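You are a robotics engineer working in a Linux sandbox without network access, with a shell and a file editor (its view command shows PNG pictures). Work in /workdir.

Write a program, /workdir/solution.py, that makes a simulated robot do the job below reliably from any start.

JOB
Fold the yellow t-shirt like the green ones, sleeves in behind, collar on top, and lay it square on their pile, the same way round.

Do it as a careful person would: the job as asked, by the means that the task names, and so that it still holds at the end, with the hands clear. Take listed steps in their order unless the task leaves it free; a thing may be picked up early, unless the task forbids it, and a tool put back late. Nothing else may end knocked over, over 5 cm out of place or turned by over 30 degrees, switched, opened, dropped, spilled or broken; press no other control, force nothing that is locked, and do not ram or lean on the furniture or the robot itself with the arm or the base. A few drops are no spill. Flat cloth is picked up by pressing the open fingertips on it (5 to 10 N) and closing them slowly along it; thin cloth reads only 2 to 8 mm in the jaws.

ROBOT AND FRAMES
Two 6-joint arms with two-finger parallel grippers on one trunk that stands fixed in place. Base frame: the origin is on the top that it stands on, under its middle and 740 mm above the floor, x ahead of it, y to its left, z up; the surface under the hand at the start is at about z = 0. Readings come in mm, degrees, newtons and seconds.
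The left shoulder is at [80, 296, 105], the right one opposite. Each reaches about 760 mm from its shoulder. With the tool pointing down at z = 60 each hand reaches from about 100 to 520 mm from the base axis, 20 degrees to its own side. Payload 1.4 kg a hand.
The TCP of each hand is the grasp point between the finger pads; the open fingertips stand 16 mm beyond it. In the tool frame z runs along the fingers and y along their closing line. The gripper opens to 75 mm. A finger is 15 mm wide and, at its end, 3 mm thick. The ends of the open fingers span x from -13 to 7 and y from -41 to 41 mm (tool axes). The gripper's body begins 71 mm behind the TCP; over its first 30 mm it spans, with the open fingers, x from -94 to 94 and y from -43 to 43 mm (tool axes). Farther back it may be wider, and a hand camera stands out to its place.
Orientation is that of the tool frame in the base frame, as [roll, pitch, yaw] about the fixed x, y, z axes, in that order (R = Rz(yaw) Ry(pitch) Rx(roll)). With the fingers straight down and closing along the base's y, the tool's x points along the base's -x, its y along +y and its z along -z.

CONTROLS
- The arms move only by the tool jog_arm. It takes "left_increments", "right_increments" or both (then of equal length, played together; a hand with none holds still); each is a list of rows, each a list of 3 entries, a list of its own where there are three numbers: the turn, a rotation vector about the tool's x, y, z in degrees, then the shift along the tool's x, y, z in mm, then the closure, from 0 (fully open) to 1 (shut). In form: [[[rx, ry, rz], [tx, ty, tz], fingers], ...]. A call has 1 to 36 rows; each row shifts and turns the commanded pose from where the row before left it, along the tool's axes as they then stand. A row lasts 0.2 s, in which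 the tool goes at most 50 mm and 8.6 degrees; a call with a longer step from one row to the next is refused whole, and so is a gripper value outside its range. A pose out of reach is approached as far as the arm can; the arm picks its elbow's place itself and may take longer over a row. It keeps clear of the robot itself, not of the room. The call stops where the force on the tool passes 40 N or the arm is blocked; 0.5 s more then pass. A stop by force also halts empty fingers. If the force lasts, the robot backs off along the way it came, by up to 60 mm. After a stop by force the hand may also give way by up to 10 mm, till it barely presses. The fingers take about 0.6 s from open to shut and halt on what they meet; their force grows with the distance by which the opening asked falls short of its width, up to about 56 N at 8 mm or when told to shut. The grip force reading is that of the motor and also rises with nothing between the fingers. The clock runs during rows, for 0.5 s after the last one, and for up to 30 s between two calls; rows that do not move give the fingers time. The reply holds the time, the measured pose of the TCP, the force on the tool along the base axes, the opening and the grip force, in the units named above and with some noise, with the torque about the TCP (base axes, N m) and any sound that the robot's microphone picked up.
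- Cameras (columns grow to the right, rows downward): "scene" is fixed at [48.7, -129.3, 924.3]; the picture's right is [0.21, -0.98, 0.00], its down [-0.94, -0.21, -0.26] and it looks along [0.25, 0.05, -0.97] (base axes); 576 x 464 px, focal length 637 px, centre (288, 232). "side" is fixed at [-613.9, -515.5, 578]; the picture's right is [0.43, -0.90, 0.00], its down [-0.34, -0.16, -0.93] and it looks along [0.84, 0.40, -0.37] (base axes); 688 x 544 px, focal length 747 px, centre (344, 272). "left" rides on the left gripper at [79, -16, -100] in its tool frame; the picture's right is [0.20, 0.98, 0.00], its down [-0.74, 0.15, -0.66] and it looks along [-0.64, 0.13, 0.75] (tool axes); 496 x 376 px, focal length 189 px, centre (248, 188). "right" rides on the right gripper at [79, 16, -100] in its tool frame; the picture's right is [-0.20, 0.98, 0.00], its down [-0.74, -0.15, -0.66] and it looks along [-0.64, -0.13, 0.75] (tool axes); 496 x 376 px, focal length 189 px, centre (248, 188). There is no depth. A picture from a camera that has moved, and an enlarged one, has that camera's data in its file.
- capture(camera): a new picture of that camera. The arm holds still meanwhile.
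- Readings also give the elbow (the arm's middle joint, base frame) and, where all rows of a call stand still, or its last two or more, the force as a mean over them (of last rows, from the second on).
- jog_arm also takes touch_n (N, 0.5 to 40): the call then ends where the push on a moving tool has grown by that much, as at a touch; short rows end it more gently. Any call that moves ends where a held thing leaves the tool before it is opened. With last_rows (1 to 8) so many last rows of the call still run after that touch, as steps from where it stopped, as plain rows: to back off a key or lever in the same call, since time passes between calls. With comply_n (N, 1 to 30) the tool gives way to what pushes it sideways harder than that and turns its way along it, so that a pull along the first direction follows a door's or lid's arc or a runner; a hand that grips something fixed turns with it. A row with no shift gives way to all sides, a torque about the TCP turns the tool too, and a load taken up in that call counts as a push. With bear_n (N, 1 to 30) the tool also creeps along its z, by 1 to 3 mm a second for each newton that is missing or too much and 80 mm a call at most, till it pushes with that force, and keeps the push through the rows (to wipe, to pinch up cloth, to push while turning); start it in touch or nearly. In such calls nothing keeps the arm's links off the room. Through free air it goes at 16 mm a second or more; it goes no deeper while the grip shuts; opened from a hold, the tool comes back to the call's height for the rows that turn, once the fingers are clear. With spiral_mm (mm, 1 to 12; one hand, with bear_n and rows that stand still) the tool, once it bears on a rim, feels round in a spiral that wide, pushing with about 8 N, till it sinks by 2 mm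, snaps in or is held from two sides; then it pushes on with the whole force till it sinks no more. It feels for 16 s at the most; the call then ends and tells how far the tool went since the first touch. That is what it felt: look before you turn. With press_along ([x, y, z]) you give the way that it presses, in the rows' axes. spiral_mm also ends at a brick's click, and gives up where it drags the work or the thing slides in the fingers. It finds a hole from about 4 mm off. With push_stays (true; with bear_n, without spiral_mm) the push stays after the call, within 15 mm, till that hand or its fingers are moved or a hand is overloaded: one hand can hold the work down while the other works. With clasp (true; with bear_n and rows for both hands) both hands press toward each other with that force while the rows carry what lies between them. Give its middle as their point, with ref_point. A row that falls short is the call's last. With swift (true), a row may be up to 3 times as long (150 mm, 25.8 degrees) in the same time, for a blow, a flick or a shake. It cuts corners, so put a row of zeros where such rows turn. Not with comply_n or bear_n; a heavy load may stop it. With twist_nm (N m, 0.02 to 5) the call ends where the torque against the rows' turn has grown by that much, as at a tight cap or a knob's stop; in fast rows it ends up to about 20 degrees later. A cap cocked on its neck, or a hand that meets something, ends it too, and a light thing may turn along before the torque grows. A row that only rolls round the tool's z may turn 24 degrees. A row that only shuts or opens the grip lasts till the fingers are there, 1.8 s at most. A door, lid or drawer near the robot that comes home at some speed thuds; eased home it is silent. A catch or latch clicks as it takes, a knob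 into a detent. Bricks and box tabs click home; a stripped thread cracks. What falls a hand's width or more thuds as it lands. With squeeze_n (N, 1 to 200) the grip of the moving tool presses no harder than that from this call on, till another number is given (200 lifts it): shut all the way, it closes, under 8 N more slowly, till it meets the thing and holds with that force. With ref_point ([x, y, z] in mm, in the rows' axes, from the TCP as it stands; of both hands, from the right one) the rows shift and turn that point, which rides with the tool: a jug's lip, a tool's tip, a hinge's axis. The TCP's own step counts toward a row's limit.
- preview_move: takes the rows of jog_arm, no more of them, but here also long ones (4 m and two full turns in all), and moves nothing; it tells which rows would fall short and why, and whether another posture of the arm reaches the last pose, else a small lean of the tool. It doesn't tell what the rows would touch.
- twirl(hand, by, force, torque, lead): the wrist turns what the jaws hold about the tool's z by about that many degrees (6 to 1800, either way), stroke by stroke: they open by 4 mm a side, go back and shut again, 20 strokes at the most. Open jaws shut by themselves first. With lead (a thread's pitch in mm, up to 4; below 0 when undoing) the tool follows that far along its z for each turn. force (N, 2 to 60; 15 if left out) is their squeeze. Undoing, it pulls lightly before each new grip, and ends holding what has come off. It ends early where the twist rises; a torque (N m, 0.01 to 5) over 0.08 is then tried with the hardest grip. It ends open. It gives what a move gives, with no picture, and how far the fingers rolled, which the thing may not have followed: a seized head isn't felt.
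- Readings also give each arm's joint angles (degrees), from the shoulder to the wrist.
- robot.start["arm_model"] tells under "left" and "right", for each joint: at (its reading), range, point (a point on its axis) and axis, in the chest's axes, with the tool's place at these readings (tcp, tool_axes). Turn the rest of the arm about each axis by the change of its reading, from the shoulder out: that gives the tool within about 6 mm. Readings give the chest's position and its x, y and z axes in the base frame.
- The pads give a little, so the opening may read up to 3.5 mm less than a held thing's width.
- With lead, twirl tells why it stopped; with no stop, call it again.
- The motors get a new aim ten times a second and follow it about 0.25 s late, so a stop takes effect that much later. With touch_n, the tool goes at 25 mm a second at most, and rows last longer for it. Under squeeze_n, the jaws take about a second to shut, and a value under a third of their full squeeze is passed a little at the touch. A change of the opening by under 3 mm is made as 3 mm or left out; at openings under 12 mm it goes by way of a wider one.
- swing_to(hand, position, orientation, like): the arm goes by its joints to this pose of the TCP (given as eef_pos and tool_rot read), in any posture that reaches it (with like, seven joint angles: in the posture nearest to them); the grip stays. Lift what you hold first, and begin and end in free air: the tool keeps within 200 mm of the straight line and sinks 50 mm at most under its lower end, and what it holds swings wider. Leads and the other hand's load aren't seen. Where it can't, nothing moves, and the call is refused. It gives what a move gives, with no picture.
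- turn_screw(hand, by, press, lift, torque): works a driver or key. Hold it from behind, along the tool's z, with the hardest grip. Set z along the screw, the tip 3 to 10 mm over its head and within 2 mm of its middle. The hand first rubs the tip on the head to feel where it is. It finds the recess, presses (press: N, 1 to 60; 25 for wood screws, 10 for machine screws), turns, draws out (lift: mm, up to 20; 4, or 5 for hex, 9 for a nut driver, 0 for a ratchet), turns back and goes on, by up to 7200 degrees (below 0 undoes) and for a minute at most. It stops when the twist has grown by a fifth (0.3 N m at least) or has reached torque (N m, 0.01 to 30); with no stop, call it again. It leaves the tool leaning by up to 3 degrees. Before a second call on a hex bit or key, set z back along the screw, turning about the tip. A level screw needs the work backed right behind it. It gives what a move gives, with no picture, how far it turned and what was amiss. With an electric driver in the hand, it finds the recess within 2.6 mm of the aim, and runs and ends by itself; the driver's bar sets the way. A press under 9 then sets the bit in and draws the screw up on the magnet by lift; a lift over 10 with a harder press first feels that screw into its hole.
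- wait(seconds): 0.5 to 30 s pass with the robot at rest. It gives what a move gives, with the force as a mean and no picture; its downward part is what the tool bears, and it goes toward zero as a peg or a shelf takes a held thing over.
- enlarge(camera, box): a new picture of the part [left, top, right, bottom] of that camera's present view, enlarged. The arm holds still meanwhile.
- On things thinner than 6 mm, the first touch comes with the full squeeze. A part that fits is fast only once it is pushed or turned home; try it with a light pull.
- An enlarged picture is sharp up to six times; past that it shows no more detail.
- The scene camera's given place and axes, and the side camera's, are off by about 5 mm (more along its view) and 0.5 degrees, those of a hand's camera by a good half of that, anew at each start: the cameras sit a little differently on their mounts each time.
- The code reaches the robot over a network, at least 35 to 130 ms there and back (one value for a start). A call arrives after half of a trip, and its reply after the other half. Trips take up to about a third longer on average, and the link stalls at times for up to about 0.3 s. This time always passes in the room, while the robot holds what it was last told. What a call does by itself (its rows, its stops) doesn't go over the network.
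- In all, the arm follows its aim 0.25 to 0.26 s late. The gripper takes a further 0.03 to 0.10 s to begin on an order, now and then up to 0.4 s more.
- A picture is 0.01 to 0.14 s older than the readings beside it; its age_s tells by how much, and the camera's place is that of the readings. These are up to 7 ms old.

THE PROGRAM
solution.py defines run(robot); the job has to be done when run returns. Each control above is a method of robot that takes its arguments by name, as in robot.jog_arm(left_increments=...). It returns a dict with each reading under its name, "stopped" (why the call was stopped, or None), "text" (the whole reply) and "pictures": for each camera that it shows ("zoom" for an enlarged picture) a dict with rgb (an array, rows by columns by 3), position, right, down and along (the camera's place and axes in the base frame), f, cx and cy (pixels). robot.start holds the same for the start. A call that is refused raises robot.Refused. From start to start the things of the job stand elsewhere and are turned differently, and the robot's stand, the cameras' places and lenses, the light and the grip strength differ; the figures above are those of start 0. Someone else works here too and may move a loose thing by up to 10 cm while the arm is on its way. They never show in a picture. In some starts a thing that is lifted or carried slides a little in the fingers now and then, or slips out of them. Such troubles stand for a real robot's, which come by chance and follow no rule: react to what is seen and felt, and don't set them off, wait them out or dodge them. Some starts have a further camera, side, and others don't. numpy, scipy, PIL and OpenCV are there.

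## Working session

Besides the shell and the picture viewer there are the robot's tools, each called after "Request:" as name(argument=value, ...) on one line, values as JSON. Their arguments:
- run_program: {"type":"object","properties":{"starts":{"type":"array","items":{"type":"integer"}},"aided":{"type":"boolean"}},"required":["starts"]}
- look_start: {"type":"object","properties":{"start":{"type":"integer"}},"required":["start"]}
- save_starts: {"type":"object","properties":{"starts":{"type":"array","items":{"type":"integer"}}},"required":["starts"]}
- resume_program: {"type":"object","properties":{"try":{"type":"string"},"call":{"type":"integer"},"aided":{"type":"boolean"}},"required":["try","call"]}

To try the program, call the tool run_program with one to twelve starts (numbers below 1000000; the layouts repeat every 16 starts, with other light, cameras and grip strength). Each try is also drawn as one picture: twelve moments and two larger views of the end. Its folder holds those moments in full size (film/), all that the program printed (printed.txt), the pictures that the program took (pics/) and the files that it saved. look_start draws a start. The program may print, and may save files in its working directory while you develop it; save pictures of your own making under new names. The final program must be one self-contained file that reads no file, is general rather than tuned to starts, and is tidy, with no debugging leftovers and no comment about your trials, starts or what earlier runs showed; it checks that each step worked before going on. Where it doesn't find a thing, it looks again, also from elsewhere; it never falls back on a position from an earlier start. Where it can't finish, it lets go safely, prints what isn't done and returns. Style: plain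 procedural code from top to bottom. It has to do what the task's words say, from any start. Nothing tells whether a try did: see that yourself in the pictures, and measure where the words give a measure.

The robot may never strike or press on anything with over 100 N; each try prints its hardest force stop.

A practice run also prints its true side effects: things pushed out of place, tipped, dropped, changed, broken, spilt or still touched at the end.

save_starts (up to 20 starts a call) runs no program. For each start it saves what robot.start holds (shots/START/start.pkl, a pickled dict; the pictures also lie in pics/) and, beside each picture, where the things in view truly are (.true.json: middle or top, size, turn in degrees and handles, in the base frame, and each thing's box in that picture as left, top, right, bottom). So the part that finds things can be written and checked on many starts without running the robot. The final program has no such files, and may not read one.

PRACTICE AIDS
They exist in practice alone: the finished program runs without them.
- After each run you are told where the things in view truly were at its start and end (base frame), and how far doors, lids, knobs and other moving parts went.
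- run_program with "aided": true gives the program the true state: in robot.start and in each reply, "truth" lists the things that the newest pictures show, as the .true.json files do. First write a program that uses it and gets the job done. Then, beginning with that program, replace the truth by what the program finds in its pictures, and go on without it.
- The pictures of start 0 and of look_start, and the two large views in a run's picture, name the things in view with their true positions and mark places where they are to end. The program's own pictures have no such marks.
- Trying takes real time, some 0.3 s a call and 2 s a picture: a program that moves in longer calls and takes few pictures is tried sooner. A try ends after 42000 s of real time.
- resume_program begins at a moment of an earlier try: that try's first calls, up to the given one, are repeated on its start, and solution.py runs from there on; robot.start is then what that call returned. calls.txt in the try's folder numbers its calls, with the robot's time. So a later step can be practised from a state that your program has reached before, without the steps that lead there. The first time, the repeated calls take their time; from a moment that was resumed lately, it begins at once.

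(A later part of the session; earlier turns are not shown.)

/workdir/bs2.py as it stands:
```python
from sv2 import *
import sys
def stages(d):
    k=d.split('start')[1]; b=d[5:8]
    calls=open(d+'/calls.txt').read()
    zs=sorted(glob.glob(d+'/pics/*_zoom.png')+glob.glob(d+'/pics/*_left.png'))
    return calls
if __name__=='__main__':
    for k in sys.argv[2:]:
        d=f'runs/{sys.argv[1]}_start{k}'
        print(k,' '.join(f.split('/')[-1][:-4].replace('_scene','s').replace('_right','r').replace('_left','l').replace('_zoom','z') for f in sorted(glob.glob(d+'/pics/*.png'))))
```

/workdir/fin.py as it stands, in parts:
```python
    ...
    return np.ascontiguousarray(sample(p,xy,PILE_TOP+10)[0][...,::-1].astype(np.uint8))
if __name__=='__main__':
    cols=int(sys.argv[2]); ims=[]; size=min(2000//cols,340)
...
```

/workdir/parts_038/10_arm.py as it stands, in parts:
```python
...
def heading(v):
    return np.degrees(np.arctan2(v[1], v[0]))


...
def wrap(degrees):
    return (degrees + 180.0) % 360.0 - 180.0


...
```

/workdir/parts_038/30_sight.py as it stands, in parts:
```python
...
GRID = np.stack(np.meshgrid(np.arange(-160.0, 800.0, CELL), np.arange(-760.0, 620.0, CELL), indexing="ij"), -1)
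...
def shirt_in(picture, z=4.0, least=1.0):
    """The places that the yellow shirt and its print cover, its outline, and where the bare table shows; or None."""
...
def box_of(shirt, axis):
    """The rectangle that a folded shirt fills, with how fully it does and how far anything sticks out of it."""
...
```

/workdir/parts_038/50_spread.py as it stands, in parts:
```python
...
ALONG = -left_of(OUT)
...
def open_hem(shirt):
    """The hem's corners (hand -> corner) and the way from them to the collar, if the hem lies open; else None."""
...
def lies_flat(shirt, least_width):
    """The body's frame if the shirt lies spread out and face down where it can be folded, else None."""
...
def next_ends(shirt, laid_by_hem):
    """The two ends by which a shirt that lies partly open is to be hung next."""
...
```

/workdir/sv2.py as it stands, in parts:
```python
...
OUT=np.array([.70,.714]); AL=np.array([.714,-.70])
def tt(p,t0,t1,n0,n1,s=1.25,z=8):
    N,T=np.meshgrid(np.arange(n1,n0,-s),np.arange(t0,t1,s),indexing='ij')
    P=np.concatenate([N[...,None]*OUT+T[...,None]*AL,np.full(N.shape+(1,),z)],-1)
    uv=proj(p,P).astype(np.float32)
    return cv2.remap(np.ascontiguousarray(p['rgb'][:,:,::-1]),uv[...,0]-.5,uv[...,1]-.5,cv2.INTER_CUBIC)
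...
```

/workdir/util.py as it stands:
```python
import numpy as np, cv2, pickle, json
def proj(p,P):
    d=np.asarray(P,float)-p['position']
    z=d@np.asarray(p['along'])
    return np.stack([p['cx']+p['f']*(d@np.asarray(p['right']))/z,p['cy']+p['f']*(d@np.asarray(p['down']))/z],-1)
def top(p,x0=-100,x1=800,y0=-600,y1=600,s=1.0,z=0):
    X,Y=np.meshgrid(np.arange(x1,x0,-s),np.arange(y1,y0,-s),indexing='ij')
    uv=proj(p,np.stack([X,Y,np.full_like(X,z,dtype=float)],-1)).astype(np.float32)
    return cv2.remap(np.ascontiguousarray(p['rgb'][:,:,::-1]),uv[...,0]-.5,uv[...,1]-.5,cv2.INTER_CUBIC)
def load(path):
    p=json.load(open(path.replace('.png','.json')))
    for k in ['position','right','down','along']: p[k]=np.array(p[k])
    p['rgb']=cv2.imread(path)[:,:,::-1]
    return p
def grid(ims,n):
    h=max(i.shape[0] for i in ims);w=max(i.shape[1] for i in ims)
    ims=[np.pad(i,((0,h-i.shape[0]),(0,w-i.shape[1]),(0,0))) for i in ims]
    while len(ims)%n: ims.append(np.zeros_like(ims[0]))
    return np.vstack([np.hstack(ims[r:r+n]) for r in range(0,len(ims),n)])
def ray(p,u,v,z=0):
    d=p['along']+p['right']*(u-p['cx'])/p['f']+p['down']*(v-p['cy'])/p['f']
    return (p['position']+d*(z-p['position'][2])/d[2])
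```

View /workdir/v/b.png

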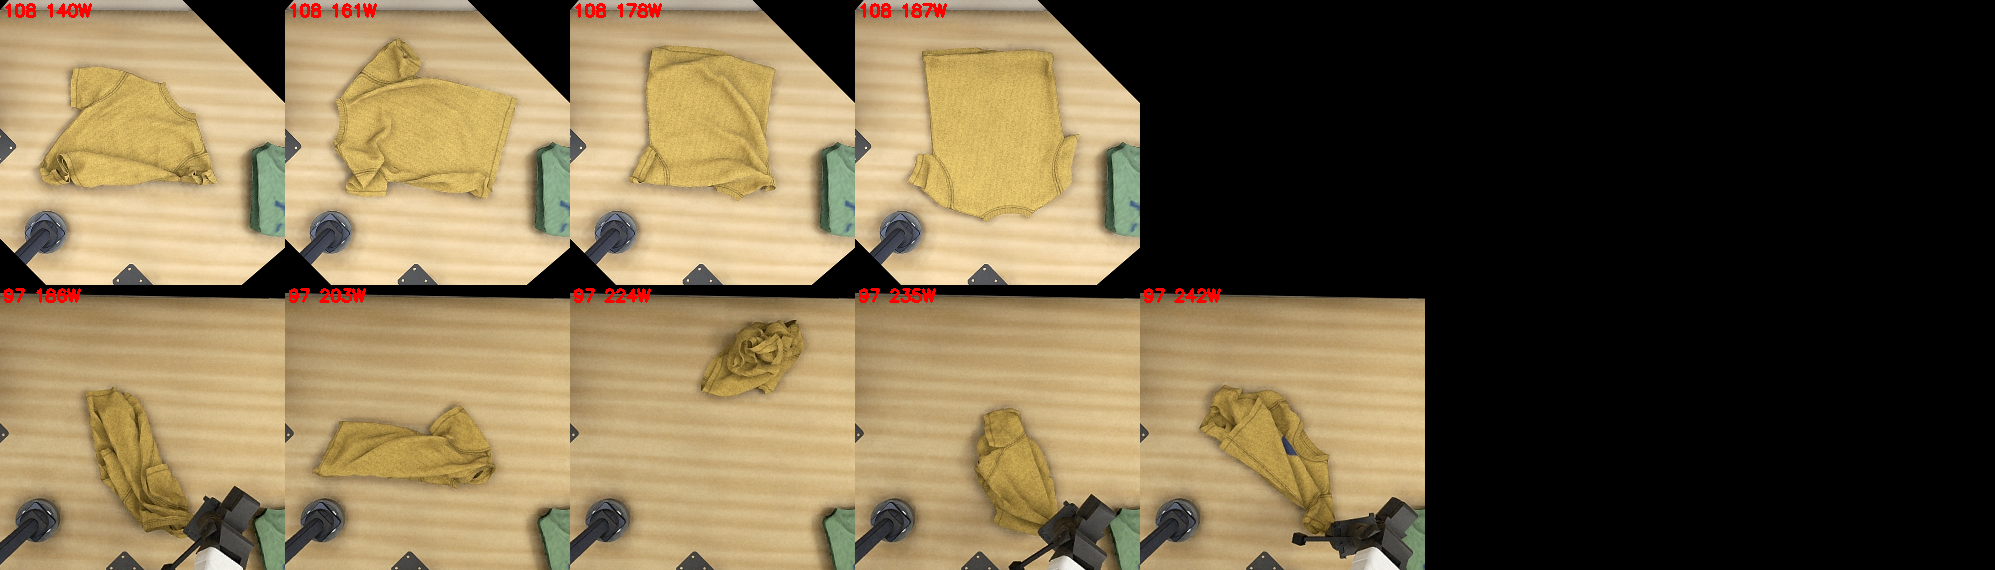

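View /workdir/v/a.png

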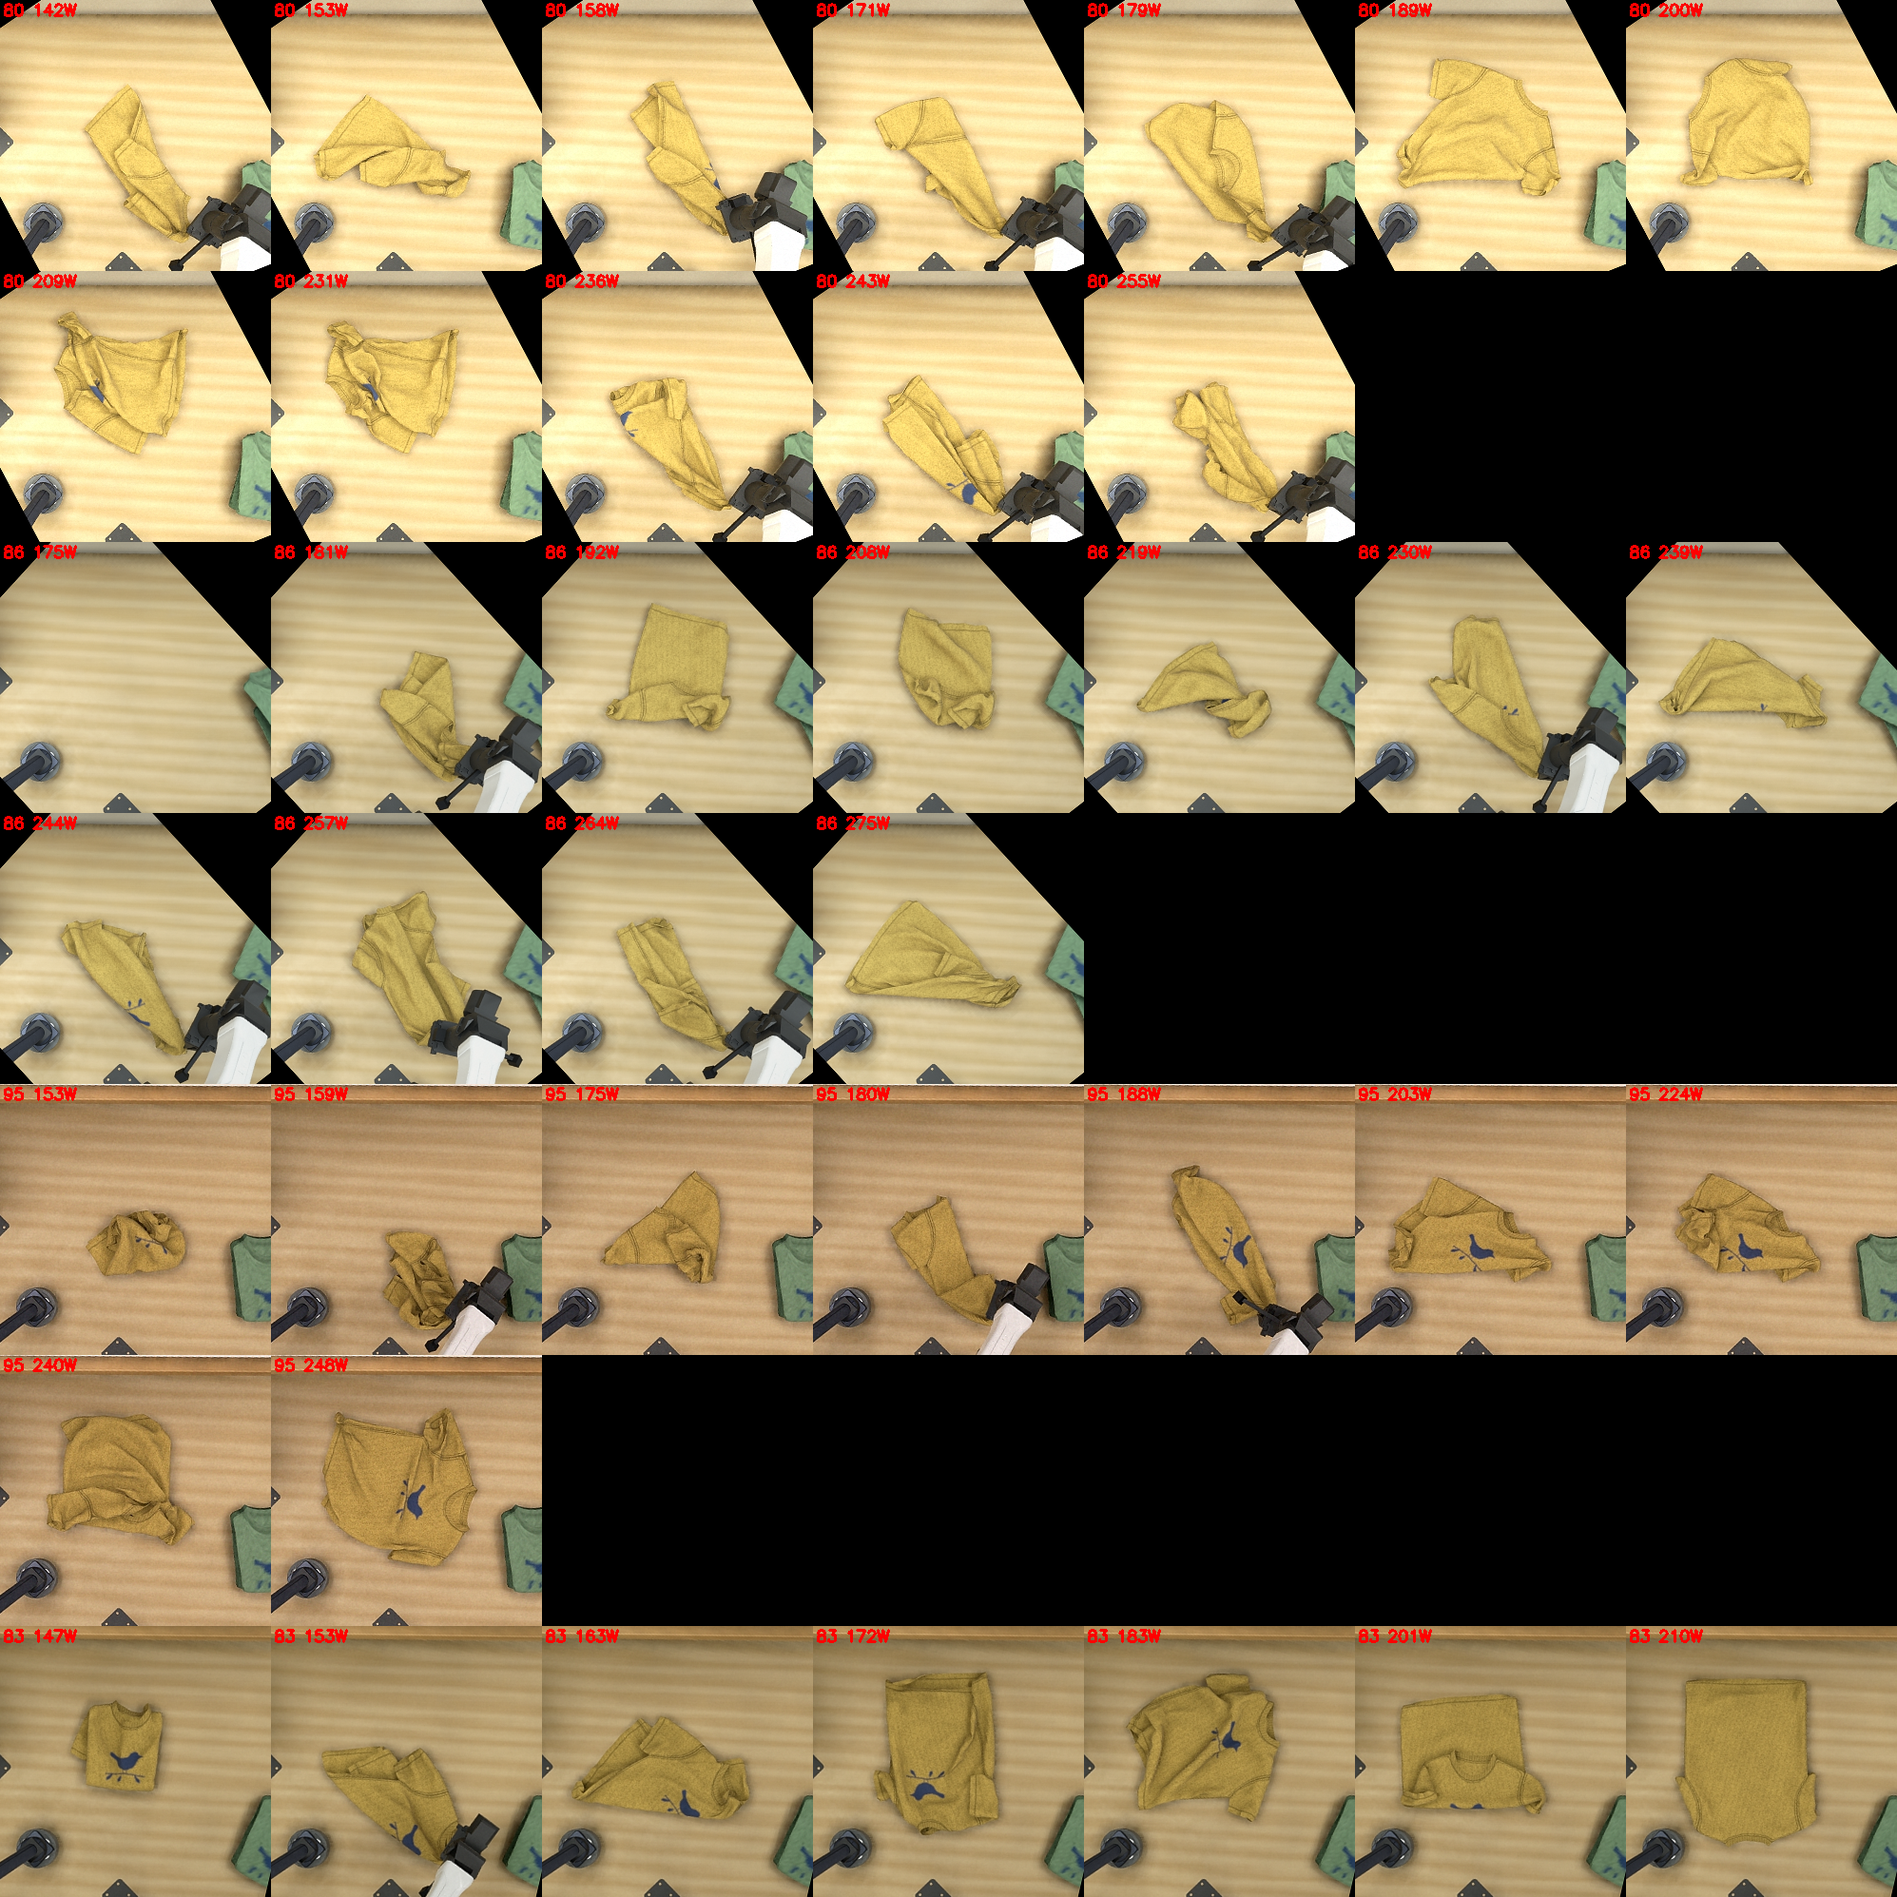

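```bash
cd /workdir; ls runs/038_start108/pics | head -8; ls runs/038_start108; grep -m3 truth runs/038_start108/log.txt; ls *.py | tr '\n' ' '; cat L.py; ls runs | wc -l; ls runs/*/pics/*_scene.png | wc -l
```

```text
000_left.json
000_left.png
000_right.json
000_right.png
000_scene.json
000_scene.png
000_side.json
000_side.png
calls.txt
film
film.png
log.txt
pics
printed.txt
solution.py
   truth [[[195,-189,2],[161,-141,2],[174,-181,23],[252,-148,2]],[207,-104,2],0.21,78,[[133,-224,2],[241,-271,35],[327,-157,50],[161,-63,19]]]
   truth [[[362,68,1],[299,-70,1],[243,-270,22],[209,113,5]],[267,-83,2],0.42,43,[[229,-284,18],[259,-278,24],[405,128,16],[203,126,13]]]
   truth [[[284,242,4],[521,84,2],[375,-189,13],[103,112,16]],[281,0,3],0.7,37,[[80,87,19],[371,-208,11],[521,84,2],[290,255,11]]]
L.py bs.py bs2.py bv.py ed.py exp.py exp_016.py exp_side.py fin.py fv.py hd.py hd2.py hd3.py hv.py kin.py m2.py mock.py motion.py mv.py packs.py pv.py rv.py rv2.py s1.py s2.py s3.py solution.py sq.py sv.py sv2.py t.py t2.py t3.py tp.py tq.py util.py vw.py x_begin.py x_fold.py x_hang.py x_push.py x_res.py x_roll.py import glob,re,pickle,json,numpy as np,cv2
from util import load,grid,top
exec(''.join(open(f).read() for f in sorted(glob.glob('/workdir/parts/[0-7]*.py'))))
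def log(*a): print(*a)
def start(i): return pickle.load(open(f'/workdir/shots/{i}/start.pkl','rb'))
def zooms(run): return sorted(glob.glob(f'/workdir/runs/{run}/pics/*zoom.png'))
168
1167
```

```bash
cd /workdir; cat > ds.py <<'E'
from L import *
import os
def log(*a): pass
out=[]
for f in sorted(glob.glob('runs/*/pics/*_scene.png')):
    n=int(f[5:8])
    if n<8 or os.path.basename(f).startswith('000'): continue
    p=load(f)
    try: s=shirt_in(p)
    except Exception: continue
    if s is None or not 52000<s['area']<150000: continue
    ring=ndimage.binary_dilation(s['mask'],iterations=10)&~ndimage.binary_dilation(s['mask'],iterations=4)
    if (ring&~s['bare']).sum()>0.06*ring.sum(): continue
    b=box_of(s,-OUT)
    if b['size'][1]<300 and b['size'][0]>380 and abs(wrap(heading(b['axis'])-heading(-OUT)))<12 and b['fill']>0.8 and s['area']<112000 and b['size'][1]<290: continue
    if lies_flat(s,298): continue
    out.append((f,round(s['area']/1e3)))
pickle.dump(out,open('ds.pkl','wb')); print(len(out))
import collections; print(collections.Counter(f[5:8] for f,_ in out))
E
time python ds.py | grep -v flat; cat sv2.py | head -20
```

```text
230
Counter({'018': 41, '019': 37, '017': 31, '036': 29, '016': 27, '038': 23, '010': 20, '030': 16, '011': 3, '012': 3})
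import sys,glob,re,json
from util import *
OUT=np.array([.70,.714]); AL=np.array([.714,-.70])
def tt(p,t0,t1,n0,n1,s=1.25,z=8):
    N,T=np.meshgrid(np.arange(n1,n0,-s),np.arange(t0,t1,s),indexing='ij')
    P=np.concatenate([N[...,None]*OUT+T[...,None]*AL,np.full(N.shape+(1,),z)],-1)
    uv=proj(p,P).astype(np.float32)
    return cv2.remap(np.ascontiguousarray(p['rgb'][:,:,::-1]),uv[...,0]-.5,uv[...,1]-.5,cv2.INTER_CUBIC)
def scenes(b,k): return [f for f in sorted(glob.glob(f'runs/{b}_start{k}/pics/*_scene.png')) if '/000_' not in f]
def sheet(b,ks,idx=None,cols=8,box=(-40,480,-40,520),s=2.2,out='v/a.png'):
    rows=[]
    for k in ks:
        fs=scenes(b,k); sel=fs if idx is None else [fs[i] if -len(fs)<=i<len(fs) else None for i in idx]
        ims=[]
        for f in sel:
            if f is None: ims.append(np.zeros((10,10,3),np.uint8)); continue
            im=tt(load(f),*box,s); cv2.putText(im,f'{k} '+f.split('/')[-1][:3],(3,14),0,0.5,(0,0,255),1); ims.append(im)
        while idx is None and len(ims)%cols: ims.append(np.zeros((10,10,3),np.uint8))
        rows+=ims
    cv2.imwrite(out,grid(rows,cols))
real	3m46.906s
user	3m14.642s
sys	0m8.996s
```

```bash
cd /workdir; cat > ds2.py <<'E'
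from L import *
from sv2 import tt
def log(*a): pass
D=pickle.load(open('ds.pkl','rb')); S=[]
for f,a in D:
    s=shirt_in(load(f)); s.pop('bare'); s.pop('picture'); s['mask']=np.packbits(s['mask'])
    S.append((f,s))
pickle.dump(S,open('ds2.pkl','wb'))
E
python ds2.py; cat > dv.py <<'E'
from L import *
from sv2 import tt
import sys
def log(*a): pass
S=pickle.load(open('ds2.pkl','rb'))
def get(i):
    f,s=S[i]; s=dict(s); s['picture']=load(f); s['mask']=np.unpackbits(s['mask'])[:GRID[...,0].size].reshape(GRID.shape[:2]).astype(bool); return s
def px(p,k): return (int((p@ALONG+100)/k),int((540-p@OUT)/k))
def sheet(ids,draw,cols=10,k=3.2):
    ims=[]
    for i in ids:
        s=get(i); im=tt(s['picture'],-100,540,-40,540,k); draw(im,s,k); cv2.putText(im,str(i),(3,14),0,0.5,(0,0,255),2); ims.append(im)
    cv2.imwrite('v/a.png',grid(ims,cols))
def cur(im,s,k):
    h=open_hem(s)
    e,c=(h[0],(0,0,255)) if h else (next_ends(s,False),(255,0,0))
    cv2.line(im,px(e['left'],k),px(e['right'],k),c,2)
if __name__=='__main__':
    ids=[i for i,(f,s) in enumerate(S) if int(f[5:8])>=int(sys.argv[1]) and int(f[5:8])<=int(sys.argv[2])]
    sheet(ids[:90],cur); print(len(ids))
E
python dv.py 19 38
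```

```text
105
```

View /workdir/v/a.png

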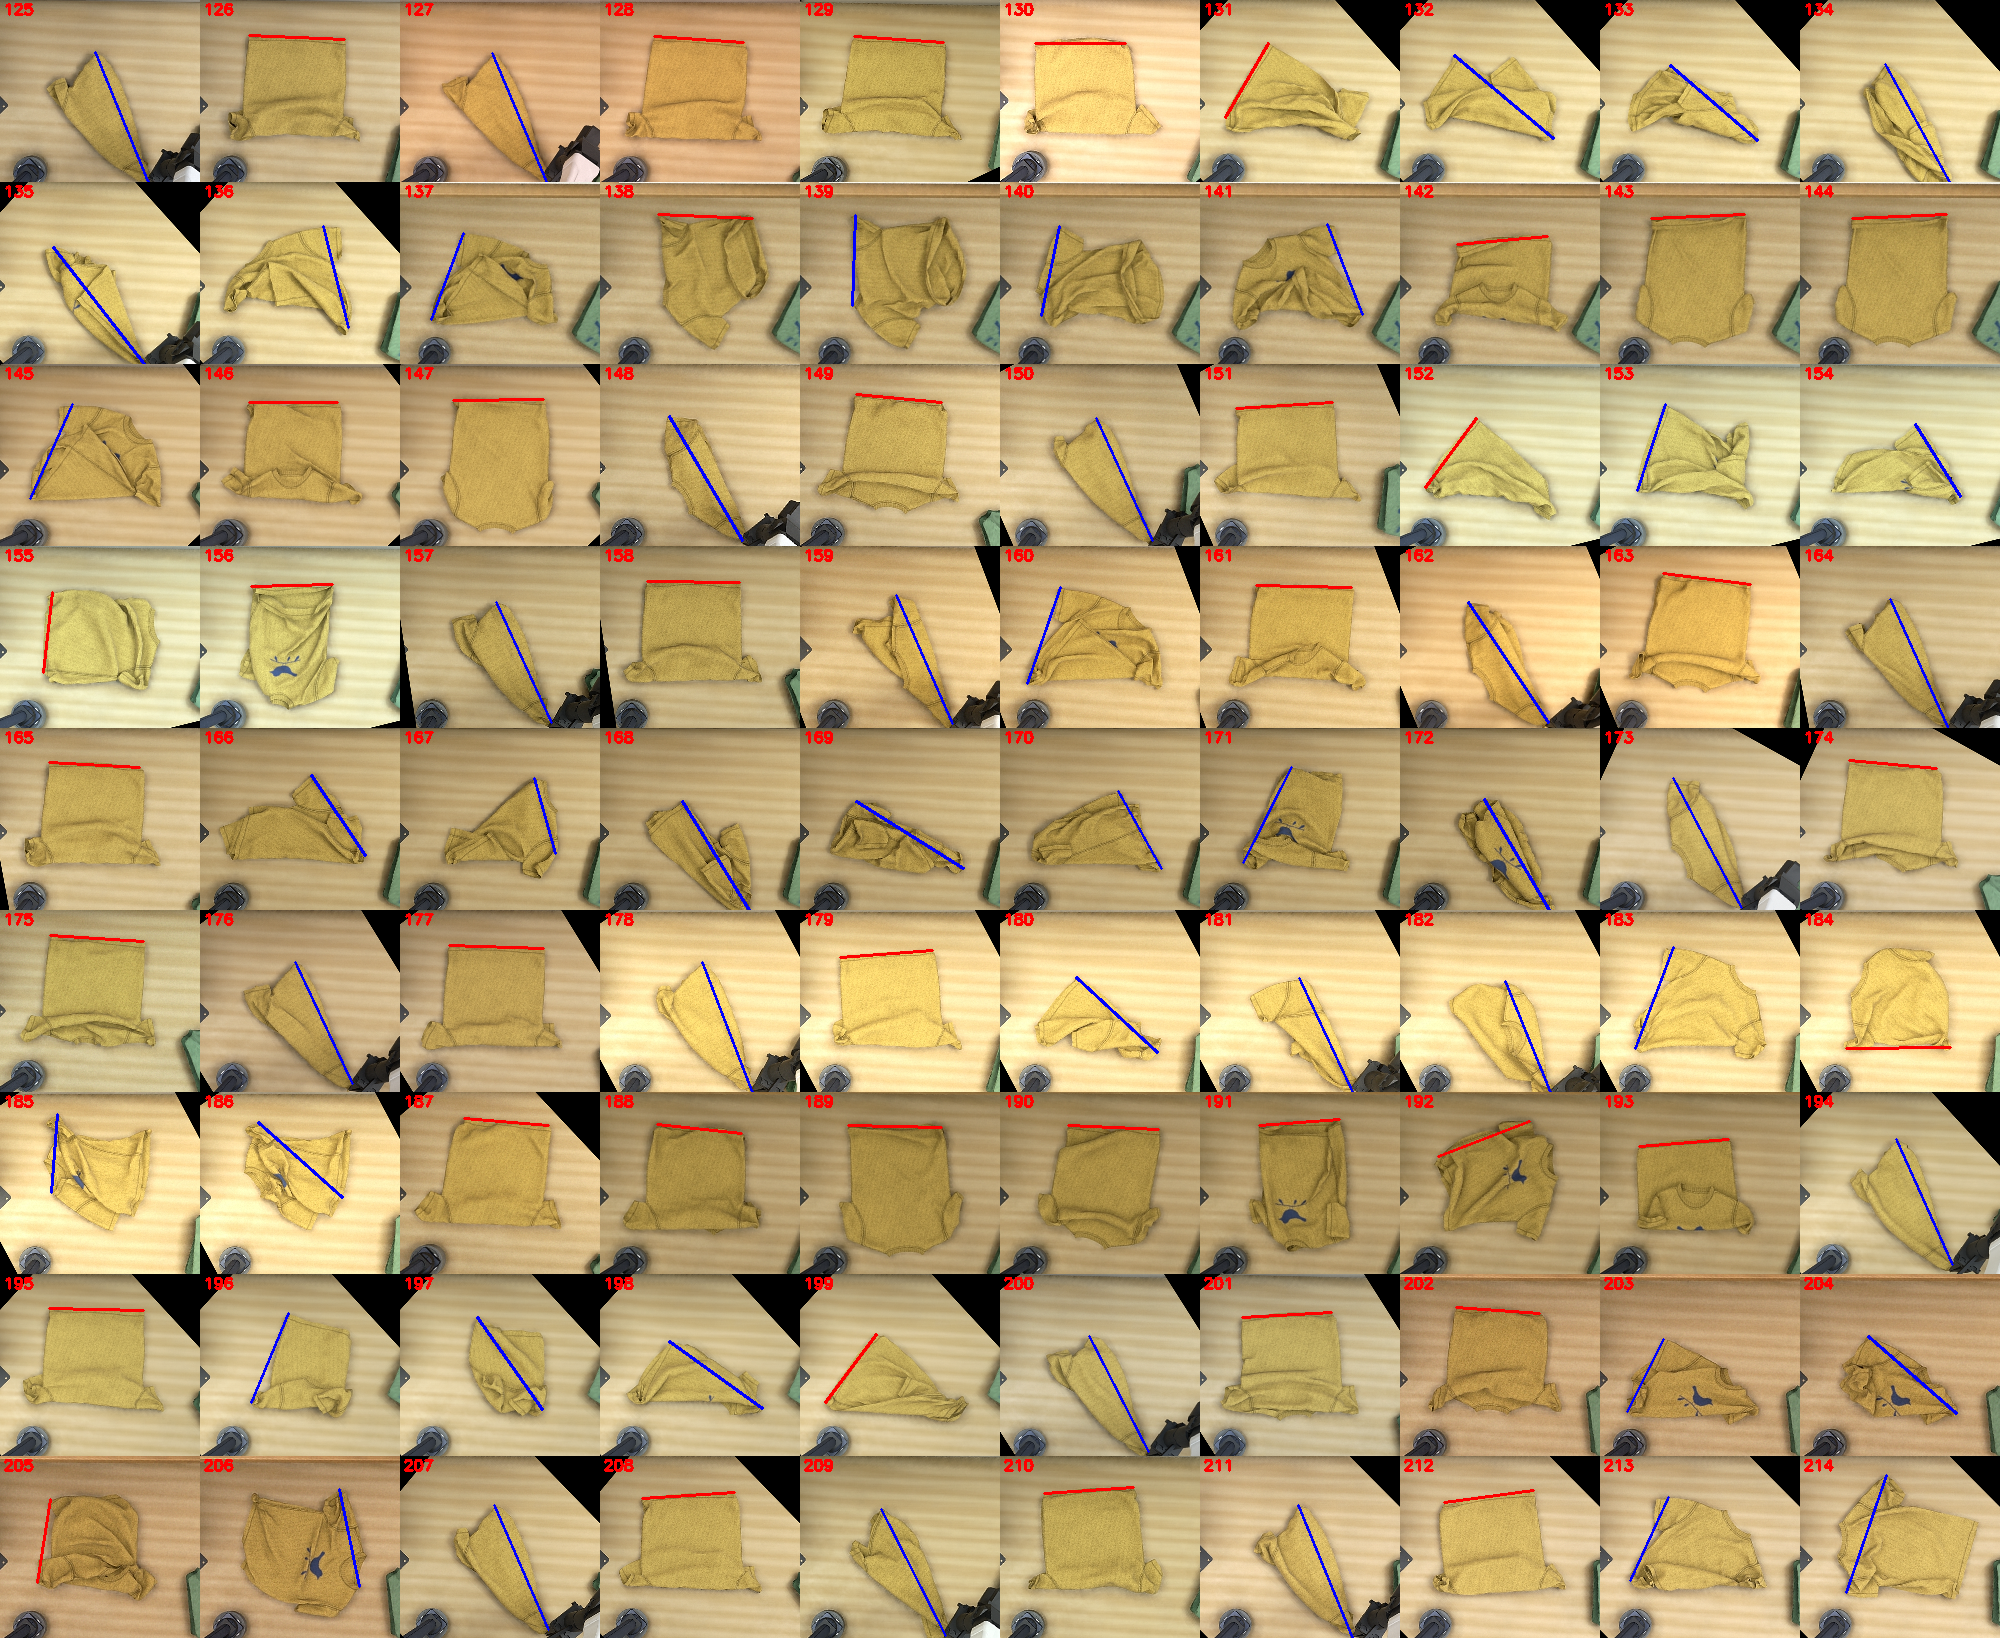

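```bash
cd /workdir; grep -E "^(FINAL|OFF|BACK|FAULT)" runs/03[3-8]*/log.txt | sed 's/runs.//; s/.log.txt:/ /' | cut -c1-120; tail -25 runs/038_start102/printed.txt | cut -c1-400
```

```text
036_start80 FINAL [14.  4.] 11 [216. 195.]
036_start80 FINAL [14.  4.] 11 [216. 195.]
036_start80 FAULT 163.3 the t-shirt lies askew on the pile
036_start81 FINAL [14. -4.] 0 [211. 191.]
036_start81 FINAL [14. -4.] 0 [211. 191.]
036_start81 BACK 282.3 [ 27. -27.]
036_start81 BACK 302.0 [  6. -15.]
036_start81 FINAL [14. -4.] -4 [217. 183.]
036_start81 FAULT 302.0 None
036_start86 FINAL [-75.   3.] -24 [140. 178.]
036_start86 FINAL [-75.   3.] -24 [140. 178.]
036_start86 BACK 226.9 [ 3. 10.]
036_start86 FAULT 226.9 the t-shirt is not the same way round as the others
036_start91 FINAL [-7. -1.] 4 [210. 175.]
036_start91 FINAL [-7. -1.] 4 [210. 175.]
036_start91 BACK 211.8 [ 1. 11.]
036_start91 FINAL [-7.  0.] 1 [211. 174.]
036_start91 FAULT 211.8 None
036_start95 FAULT 223.1 the t-shirt is not on the pile
038_start102 FINAL [-18. -25.] 1 [211. 191.] green 15
038_start102 OFF 206.2 [-18. -25.]
038_start102 FINAL [-15. -10.] -3 [213. 193.] green 6
038_start102 FINAL [-15. -10.] -3 [213. 193.] green 6
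038_start102 BACK 248.3 [ 7. -9.]
038_start102 FINAL [-14. -10.] -3 [214. 196.] green 17
038_start102 FAULT 248.3 None
038_start105 FINAL [ 5. -5.] -8 [217. 205.] green 8
038_start105 FINAL [ 5. -5.] -8 [217. 205.] green 8
038_start105 FINAL [ 5. -5.] -8 [217. 205.] green 8
038_start105 FAULT 192.1 None
038_start97 FINAL [ 10. -16.] -5 [220. 200.] green 12
038_start97 FINAL [ 10. -16.] -5 [220. 200.] green 12
038_start97 BACK 216.7 [ 33. -19.]
038_start97 BACK 229.0 [-19.  13.]
038_start97 FINAL [ 10. -16.] -5 [224. 205.] green 0
038_start97 FAULT 229.0 the t-shirt does not lie square on the pile
038_start99 FINAL [ 2. 11.] 1 [219. 203.] green 0
038_start99 FINAL [ 2. 11.] 1 [219. 203.] green 0
038_start99 FINAL [ 2. 11.] 1 [219. 203.] green 0
038_start99 FAULT 167.1 None
The t-shirt lies folded on the pile.
```

```bash
cd /workdir; python - <<'E'
import re,json,numpy as np
np.set_printoptions(suppress=True,linewidth=200)
for d in ['036_start81','036_start91','038_start102','038_start105','038_start97','038_start99']:
    g=None
    for l in open(f'runs/{d}/log.txt'):
        if l.startswith('   green'):
            m=re.match(r'\s+green (\[.*?\]) (\S+) (\S+)',l); c=json.loads(m.group(1))
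            if c[2]>20: g=(np.array(c[:2]),float(m.group(2)))
            else: g0=(np.array(c[:2]),float(m.group(2)))
        if l.startswith('   truth'): t=json.loads(l.split('truth')[1].replace('None','null'))
        if l.startswith('FAULT'):
            a=np.radians(g[1]); F=np.array([[np.cos(a),np.sin(a)],[-np.sin(a),np.cos(a)]])
            f=lambda P: np.column_stack([(np.array(P,ndmin=2)[:,:2]-g[0])@F.T,np.array(P,ndmin=2)[:,2]]).round().astype(int).tolist()
            print(d,'own',f(t[0]),'neck',f(t[1]),'open',t[2],'top',t[3],'corners',f(t[4]),'lower green',((g0[0]-g[0])@F.T).round(),round(g0[1]-g[1])); break
E
ls shots/*/pics/*scene.true.json | head -1 | xargs cat | cut -c1-1500
```

```text
036_start81 own [[-39, -103, 13], [69, -5, 47], [-21, -95, 66], [-15, 5, 43]] neck [[86, -13, 47]] open 0.24 top 102 corners [[-96, 59, 47], [-90, -99, 62], [101, -66, 72], [84, 76, 44]] lower green [ 4. -8.] 3
036_start91 own [[90, 17, 51], [69, -26, 53], [-6, -46, 57], [-37, 60, 50]] neck [[90, 6, 59]] open 0.25 top 82 corners [[-113, 72, 62], [-109, -93, 54], [88, -70, 53], [80, 93, 58]] lower green [72. 42.] -4
038_start102 own [[38, 28, 57], [49, -63, 52], [-14, -34, 55], [-57, 17, 47]] neck [[90, -22, 46]] open 0.27 top 88 corners [[-103, 94, 53], [-119, -100, 57], [101, -86, 55], [79, 58, 53]] lower green [12.  7.] 0
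038_start105 own [[91, 13, 49], [43, -70, 55], [-21, -64, 51], [19, 62, 49]] neck [[118, -3, 41]] open 0.3 top 80 corners [[-112, -94, 49], [53, -119, 42], [118, 66, 52], [-81, 92, 52]] lower green [7. 7.] -3
038_start97 own [[80, 31, 52], [47, -69, 51], [-26, -83, 59], [-14, 48, 59]] neck [[119, 14, 39]] open 0.3 top 82 corners [[-77, 98, 45], [-103, -92, 61], [110, -63, 62], [109, 85, 42]] lower green [5. 3.] 0
038_start99 own [[83, 37, 57], [61, -47, 49], [-5, -50, 59], [12, 73, 44]] neck [[102, -2, 43]] open 0.3 top 79 corners [[-114, -100, 51], [105, -79, 61], [97, 93, 56], [-90, 87, 62]] lower green [ 5. -3.] -6
{"time_s": 0.0, "things": [{"name": "yellow stamped t-shirt", "centre": [228.0, -173.0, 30.0], "corners": [[133.0, -224.0, 2.0], [241.0, -271.0, 35.0], [327.0, -157.0, 50.0], [161.0, -63.0, 19.0]], "top_z": 78.0, "own_corners": [[195.0, -189.0, 2.0], [161.0, -141.0, 2.0], [174.0, -181.0, 23.0], [252.0, -148.0, 2.0]], "lies_open": 0.21, "neck": [207.0, -104.0, 2.0], "box": [259, 201, 416, 349]}, {"name": "folded green t-shirt", "centre": [449.0, -400.0, 31.0], "size": [189.0, 229.0, 21.0], "yaw": -61.0, "tilt": 0, "foot_top_z": [21.0, 42.0], "box": [449, 108, 576, 244]}, {"name": "folded green t-shirt", "centre": [455.0, -392.0, 10.0], "size": [189.0, 229.0, 21.0], "yaw": -63.0, "tilt": 0, "foot_top_z": [-2.0, 22.0], "box": [444, 120, 479, 207]}]}
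```

```bash
cd /workdir; grep -E "^(PILE|FINAL|  corner|  laid|  hung)" runs/038_start{97,99,102,105}/log.txt runs/036_start{80,81,91}/log.txt | sed 's/runs.//; s/.log.txt:/ /' | cut -c1-200; python bs2.py 038 97 99 102 105 | tr ' ' '\n' | awk '/^[0-9]+$/{printf "\n%s:",$0;next} {n=substr($0,1,3)+0; if(n>120) printf " %s",$0}'
```

```text
038_start97 PILE 119.5 [ 427.1 -490.5   67.1    0.7   -6.4    4.6] 1.3 False
038_start97 PILE 123.9 [ 393.6 -491.4   67.6   -0.6    1.7   11.4] 1.4 True
038_start97   corner [  8. -12.]
038_start97 PILE 126.9 [ 407.1 -488.5   67.4   -0.1   -0.6   10.2] 1.8 True
038_start97 PILE 143.1 [ 411.7 -348.1   59.1   -1.4   -3.4    2.2] 1.8 True
038_start97   corner [-8. 20.]
038_start97 PILE 145.6 [ 390.4 -344.6   59.4   -0.8   -0.4    9.5] 2.2 True
038_start97   hung 169.5 l [275,-415,245,89,9,-7] e[0,1,8] gap 4.4 r [382,-474,236,36,48,-57] e[-1,4,0] gap 7.0
038_start97   laid 173.8 l [370,-259,71,56,21,-92] e[-2,-8,-10] gap 4.3 r [475,-326,74,0,17,-74] e[-5,2,4] gap 7.0
038_start97 FINAL [ 10. -16.] -5 [220. 200.] green 12
038_start97 FINAL [ 10. -16.] -5 [220. 200.] green 12
038_start97 FINAL [ 10. -16.] -5 [224. 205.] green 0
038_start99 PILE 124.6 [ 487.2 -431.3   18.7   -1.1   -7.9   -2.8] 1.5 True
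038_start99   corner [-25.  17.]
038_start99   corner [-2.  1.]
038_start99 PILE 130.0 [ 455.6 -423.2   18.1    0.2   -1.6   17.6] 1.8 True
038_start99   hung 154.2 l [322,-399,242,89,-3,-1] e[-1,1,11] gap 6.5 r [363,-521,226,39,51,-55] e[-5,7,-4] gap 4.1
038_start99   laid 158.2 l [476,-353,93,87,2,-76] e[-10,-3,4] gap 6.5 r [523,-474,76,15,17,-47] e[-3,4,2] gap 4.1
038_start99 FINAL [ 2. 11.] 1 [219. 203.] green 0
038_start99 FINAL [ 2. 11.] 1 [219. 203.] green 0
038_start99 FINAL [ 2. 11.] 1 [219. 203.] green 0
038_start102 PILE 128.6 [ 518.1 -385.1   81.    -0.7    2.8    9.9] 1.8 True
038_start102   corner [  6. -18.]
038_start102 PILE 131.5 [ 536.3 -381.9   80.5   -0.5   -1.4   -8. ] 2.4 True
038_start102 PILE 148.3 [ 500.2 -263.8   75.     0.3    0.4  -11.9] 1.6 True
038_start102   corner [-17.  -5.]
038_start102 PILE 151.1 [ 500.3 -281.7   75.6   -2.3    0.3  -14.9] 1.6 True
038_start102   hung 190.9 l [417,-391,239,109,-3,22] e[1,4,9] gap 7.0 r [547,-406,230,50,59,-46] e[-1,0,1] gap 4.0
038_start102   laid 196.2 l [461,-219,68,55,29,-92] e[-2,-1,-15] gap 6.8 r [588,-244,82,19,18,-76] e[-9,2,6] gap 4.0
038_start102 FINAL [-18. -25.] 1 [211. 191.] green 15
038_start102 FINAL [-15. -10.] -3 [213. 193.] green 6
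038_start102 FINAL [-15. -10.] -3 [213. 193.] green 6
038_start102 FINAL [-14. -10.] -3 [214. 196.] green 17
038_start105 PILE 138.0 [ 542.  -378.8   18.2   -2.1   -3.1   24. ] 1.6 True
038_start105 PILE 140.1 [ 543.9 -370.6   17.9   -2.1   -3.1   24.8] 1.8 True
038_start105   corner [-9. 10.]
038_start105 PILE 144.0 [ 532.3 -363.5   17.8   -0.8   -1.    28.6] 1.9 True
038_start105   hung 178.9 l [400,-346,238,85,-7,1] e[-3,3,12] gap 6.5 r [427,-466,221,42,55,-53] e[-4,0,-5] gap 4.3
038_start105   laid 183.4 l [564,-298,95,91,11,-76] e[-4,-1,6] gap 6.5 r [590,-416,76,25,9,-40] e[-11,5,0] gap 4.3
038_start105 FINAL [ 5. -5.] -8 [217. 205.] green 8
038_start105 FINAL [ 5. -5.] -8 [217. 205.] green 8
038_start105 FINAL [ 5. -5.] -8 [217. 205.] green 8
036_start80 PILE 123.2 [ 458.5 -384.4   26.9    1.1   -0.8   16.3] 1.9 True
036_start80   corner [ -8. -13.]
036_start80 PILE 126.8 [ 457.  -399.3   27.3   -1.5   -0.5   16.4] 1.8 True
036_start80   hung 151.0 l [342,-397,248,93,9,-1] e[8,3,8] gap 4.7 r [383,-500,236,38,51,-54] e[-2,5,-3] gap 5.1
036_start80   laid 154.9 l [495,-321,83,80,-7,-76] e[2,-2,13] gap 4.3 r [543,-422,83,16,18,-50] e[-5,4,13] gap 5.1
036_start80 FINAL [14.  4.] 11 [216. 195.]
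036_start80 FINAL [14.  4.] 11 [216. 195.]
036_start81 PILE 156.6 [ 433.2 -490.1   67.3   -0.2   -6.3    7.4] 1.5 False
036_start81 PILE 161.5 [ 396.8 -504.7   68.    -2.7    0.7   15. ] 1.8 True
036_start81   corner [19. -4.]
036_start81 PILE 164.5 [ 407.6 -489.3   67.4   -0.2   -1.1   16.9] 2.2 True
036_start81 PILE 182.2 [ 410.1 -403.8   65.6   -5.9   -4.3    3.6] 2.6 True
036_start81   corner [19. 24.]
036_start81   corner [2. 0.]
036_start81 PILE 186.8 [ 396.4 -374.8   64.7   -0.9   -1.7   12.7] 3.3 True
036_start81   hung 240.5 l [286,-446,244,110,-3,18] e[-1,5,16] gap 3.6 r [378,-480,224,39,52,-53] e[-9,9,-4] gap 6.6
036_start81   laid 246.0 l [354,-308,69,57,27,-97] e[-12,-13,-1] gap 3.6 r [458,-337,79,-2,18,-81] e[-11,7,9] gap 6.6
036_start81 FINAL [14. -4.] 0 [211. 191.]
036_start81 FINAL [14. -4.] 0 [211. 191.]
036_start81 FINAL [14. -4.] -4 [217. 183.]
036_start91 PILE 125.5 [ 488.1 -437.5   60.3    1.4   -2.9   16.4] 2.5 True
036_start91 PILE 130.3 [ 470.9 -441.5   60.5    0.9    0.4   17.8] 1.7 True
036_start91   corner [6. 3.]
036_start91 PILE 133.1 [ 471.8 -434.7   60.5    1.8    0.3   18.2] 1.7 True
036_start91 PILE 147.6 [ 498.4 -336.6   52.9    1.7   -2.7    8. ] 1.5 True
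036_start91   corner [-17.  14.]
036_start91 PILE 150.1 [ 477.6 -341.6   53.5    1.1    0.2   13.4] 1.7 True
036_start91   hung 173.7 l [372,-390,237,95,9,-4] e[2,7,-4] gap 3.8 r [455,-468,239,39,51,-57] e[-4,0,-2] gap 4.3
036_start91   laid 177.8 l [477,-249,55,59,9,-83] e[0,-4,-15] gap 3.8 r [560,-323,59,13,17,-65] e[-6,1,-11] gap 4.3
036_start91 FINAL [-7. -1.] 4 [210. 175.]
036_start91 FINAL [-7. -1.] 4 [210. 175.]
036_start91 FINAL [-7.  0.] 1 [211. 174.]

97: 121r 125s 127z 128r 129l 132z 133r 134l 140r 168r 179r 186s 203s 224s 235s 242s
99: 123r
102: 126l 128l 134r 138s 140z 141r 142l 145z 146r 147l 153r 164r 188r
105: 121r 126r 130s 132z 133r 134l 137z 138r 139l 145r
```

```bash
cd /workdir; python - <<'E'
import re,json,numpy as np
np.set_printoptions(suppress=True,linewidth=200)
for d in ['036_start80','036_start81','036_start91','038_start102','038_start105','038_start97','038_start99']:
    g=None; prev=None; print(d)
    for l in open(f'runs/{d}/log.txt'):
        if l.startswith('   green'):
            m=re.match(r'\s+green (\[.*?\]) (\S+) (\S+)',l); c=json.loads(m.group(1))
            if c[2]>20: g=(np.array(c[:2]),float(m.group(2)))
        if l.startswith('   truth'): t=json.loads(l.split('truth')[1].replace('None','null'))
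        if l.startswith('PILE'): gp=g; pl=l.split('[')[1].split(']')[0].split()[:3]
        if l.startswith('FINAL') and l!=prev:
            prev=l
            a=np.radians(g[1]); F=np.array([[np.cos(a),np.sin(a)],[-np.sin(a),np.cos(a)]])
            C=(np.array(t[4])[:,:2]-g[0])@F.T
            print('  ',l.strip(),'| true',C.mean(0).round(),C.round().astype(int).tolist(),'| green moved',((g[0]-gp[0])@F.T).round(),round(g[1]-gp[1]),'| seen pile err',((np.array(pl[:2],float)-gp[0])@F.T).round(),round(float(pl[2])-gp[1]))
        if l.startswith('FAULT'): break
E
```

```text
036_start80
   FINAL [14.  4.] 11 [216. 195.] | true [ -4. -13.] [[-103, -105], [96, -101], [89, 80], [-99, 73]] | green moved [10. 18.] 9 | seen pile err [ 7. -4.] -2
036_start81
   FINAL [14. -4.] 0 [211. 191.] | true [ -1. -10.] [[-95, 56], [-93, -107], [101, -64], [85, 74]] | green moved [ 8. 13.] -4 | seen pile err [-1. -8.] 2
   FINAL [14. -4.] -4 [217. 183.] | true [-0. -8.] [[-96, 59], [-90, -99], [101, -66], [84, 76]] | green moved [-94. -68.] -2 | seen pile err [-1. -8.] 2
036_start91
   FINAL [-7. -1.] 4 [210. 175.] | true [-14.   1.] [[-113, 73], [-108, -92], [86, -70], [81, 92]] | green moved [2. 2.] 1 | seen pile err [3. 2.] 4
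   FINAL [-7.  0.] 1 [211. 174.] | true [-13.   1.] [[-113, 72], [-109, -93], [88, -70], [80, 93]] | green moved [-72. -41.] 6 | seen pile err [3. 1.] 4
038_start102
   FINAL [-18. -25.] 1 [211. 191.] green 15 | true [-19. -23.] [[-111, 70], [-114, -126], [101, -100], [50, 65]] | green moved [-0.  1.] 0 | seen pile err [-9. -8.] 3
   FINAL [-15. -10.] -3 [213. 193.] green 6 | true [-12.  -7.] [[-101, 96], [-120, -99], [99, -87], [76, 62]] | green moved [-0.  1.] 0 | seen pile err [-9. -8.] 3
   FINAL [-14. -10.] -3 [214. 196.] green 17 | true [-11.  -8.] [[-103, 94], [-119, -100], [101, -86], [79, 58]] | green moved [-101.  -73.] -1 | seen pile err [-9. -8.] 3
038_start105
   FINAL [ 5. -5.] -8 [217. 205.] green 8 | true [ -6. -14.] [[-112, -94], [53, -119], [118, 66], [-81, 92]] | green moved [1. 2.] 1 | seen pile err [11.  5.] -4
038_start97
   FINAL [ 10. -16.] -5 [220. 200.] green 12 | true [17. -2.] [[-76, 87], [-99, -106], [129, -54], [112, 67]] | green moved [1. 1.] 0 | seen pile err [ 1. -3.] 2
   FINAL [ 10. -16.] -5 [224. 205.] green 0 | true [10.  7.] [[-77, 98], [-103, -92], [110, -63], [109, 85]] | green moved [-114.  -84.] 0 | seen pile err [ 1. -3.] 2
038_start99
   FINAL [ 2. 11.] 1 [219. 203.] green 0 | true [-1. -0.] [[-114, -100], [105, -79], [97, 93], [-90, 87]] | green moved [ 3. 13.] 5 | seen pile err [6. 0.] -1
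```

```bash
cd /workdir; python bs2.py 038 99 | tr ' ' '\n' | tail -14 | tr '\n' ' '; python - <<'E'
import glob,cv2,numpy as np
from util import grid
ims=[]
for d in ['038_start99','038_start105','038_start97','038_start102']:
    fs=sorted(glob.glob(f'runs/{d}/pics/*_left.png'))
    z=sorted(glob.glob(f'runs/{d}/pics/*_zoom.png'))
    k=[f for f in fs if any(abs(int(f.split('/')[-1][:3])-int(q.split('/')[-1][:3]))<=2 for q in z)] or fs[-1:]
    f=k[-1]; n=int(f.split('/')[-1][:3]); print(d,n)
    r=glob.glob(f'runs/{d}/pics/{n-1:03d}_right.png')[0]; zz=glob.glob(f'runs/{d}/pics/{n-2:03d}_zoom.png')
    for g in [f,r]+zz[:1]+[None]*(1-len(zz)):
        ims.append(cv2.resize(cv2.imread(g),(600,455)) if g else np.zeros((455,600,3),np.uint8))
cv2.imwrite('v/a.png',grid(ims,3))
E
```

```text
087s 089r 092r 094r 099l 105r 108s 110z 111r 112l 115z 116r 117l 123r 038_start99 117
038_start105 139
038_start97 134
038_start102 147
```

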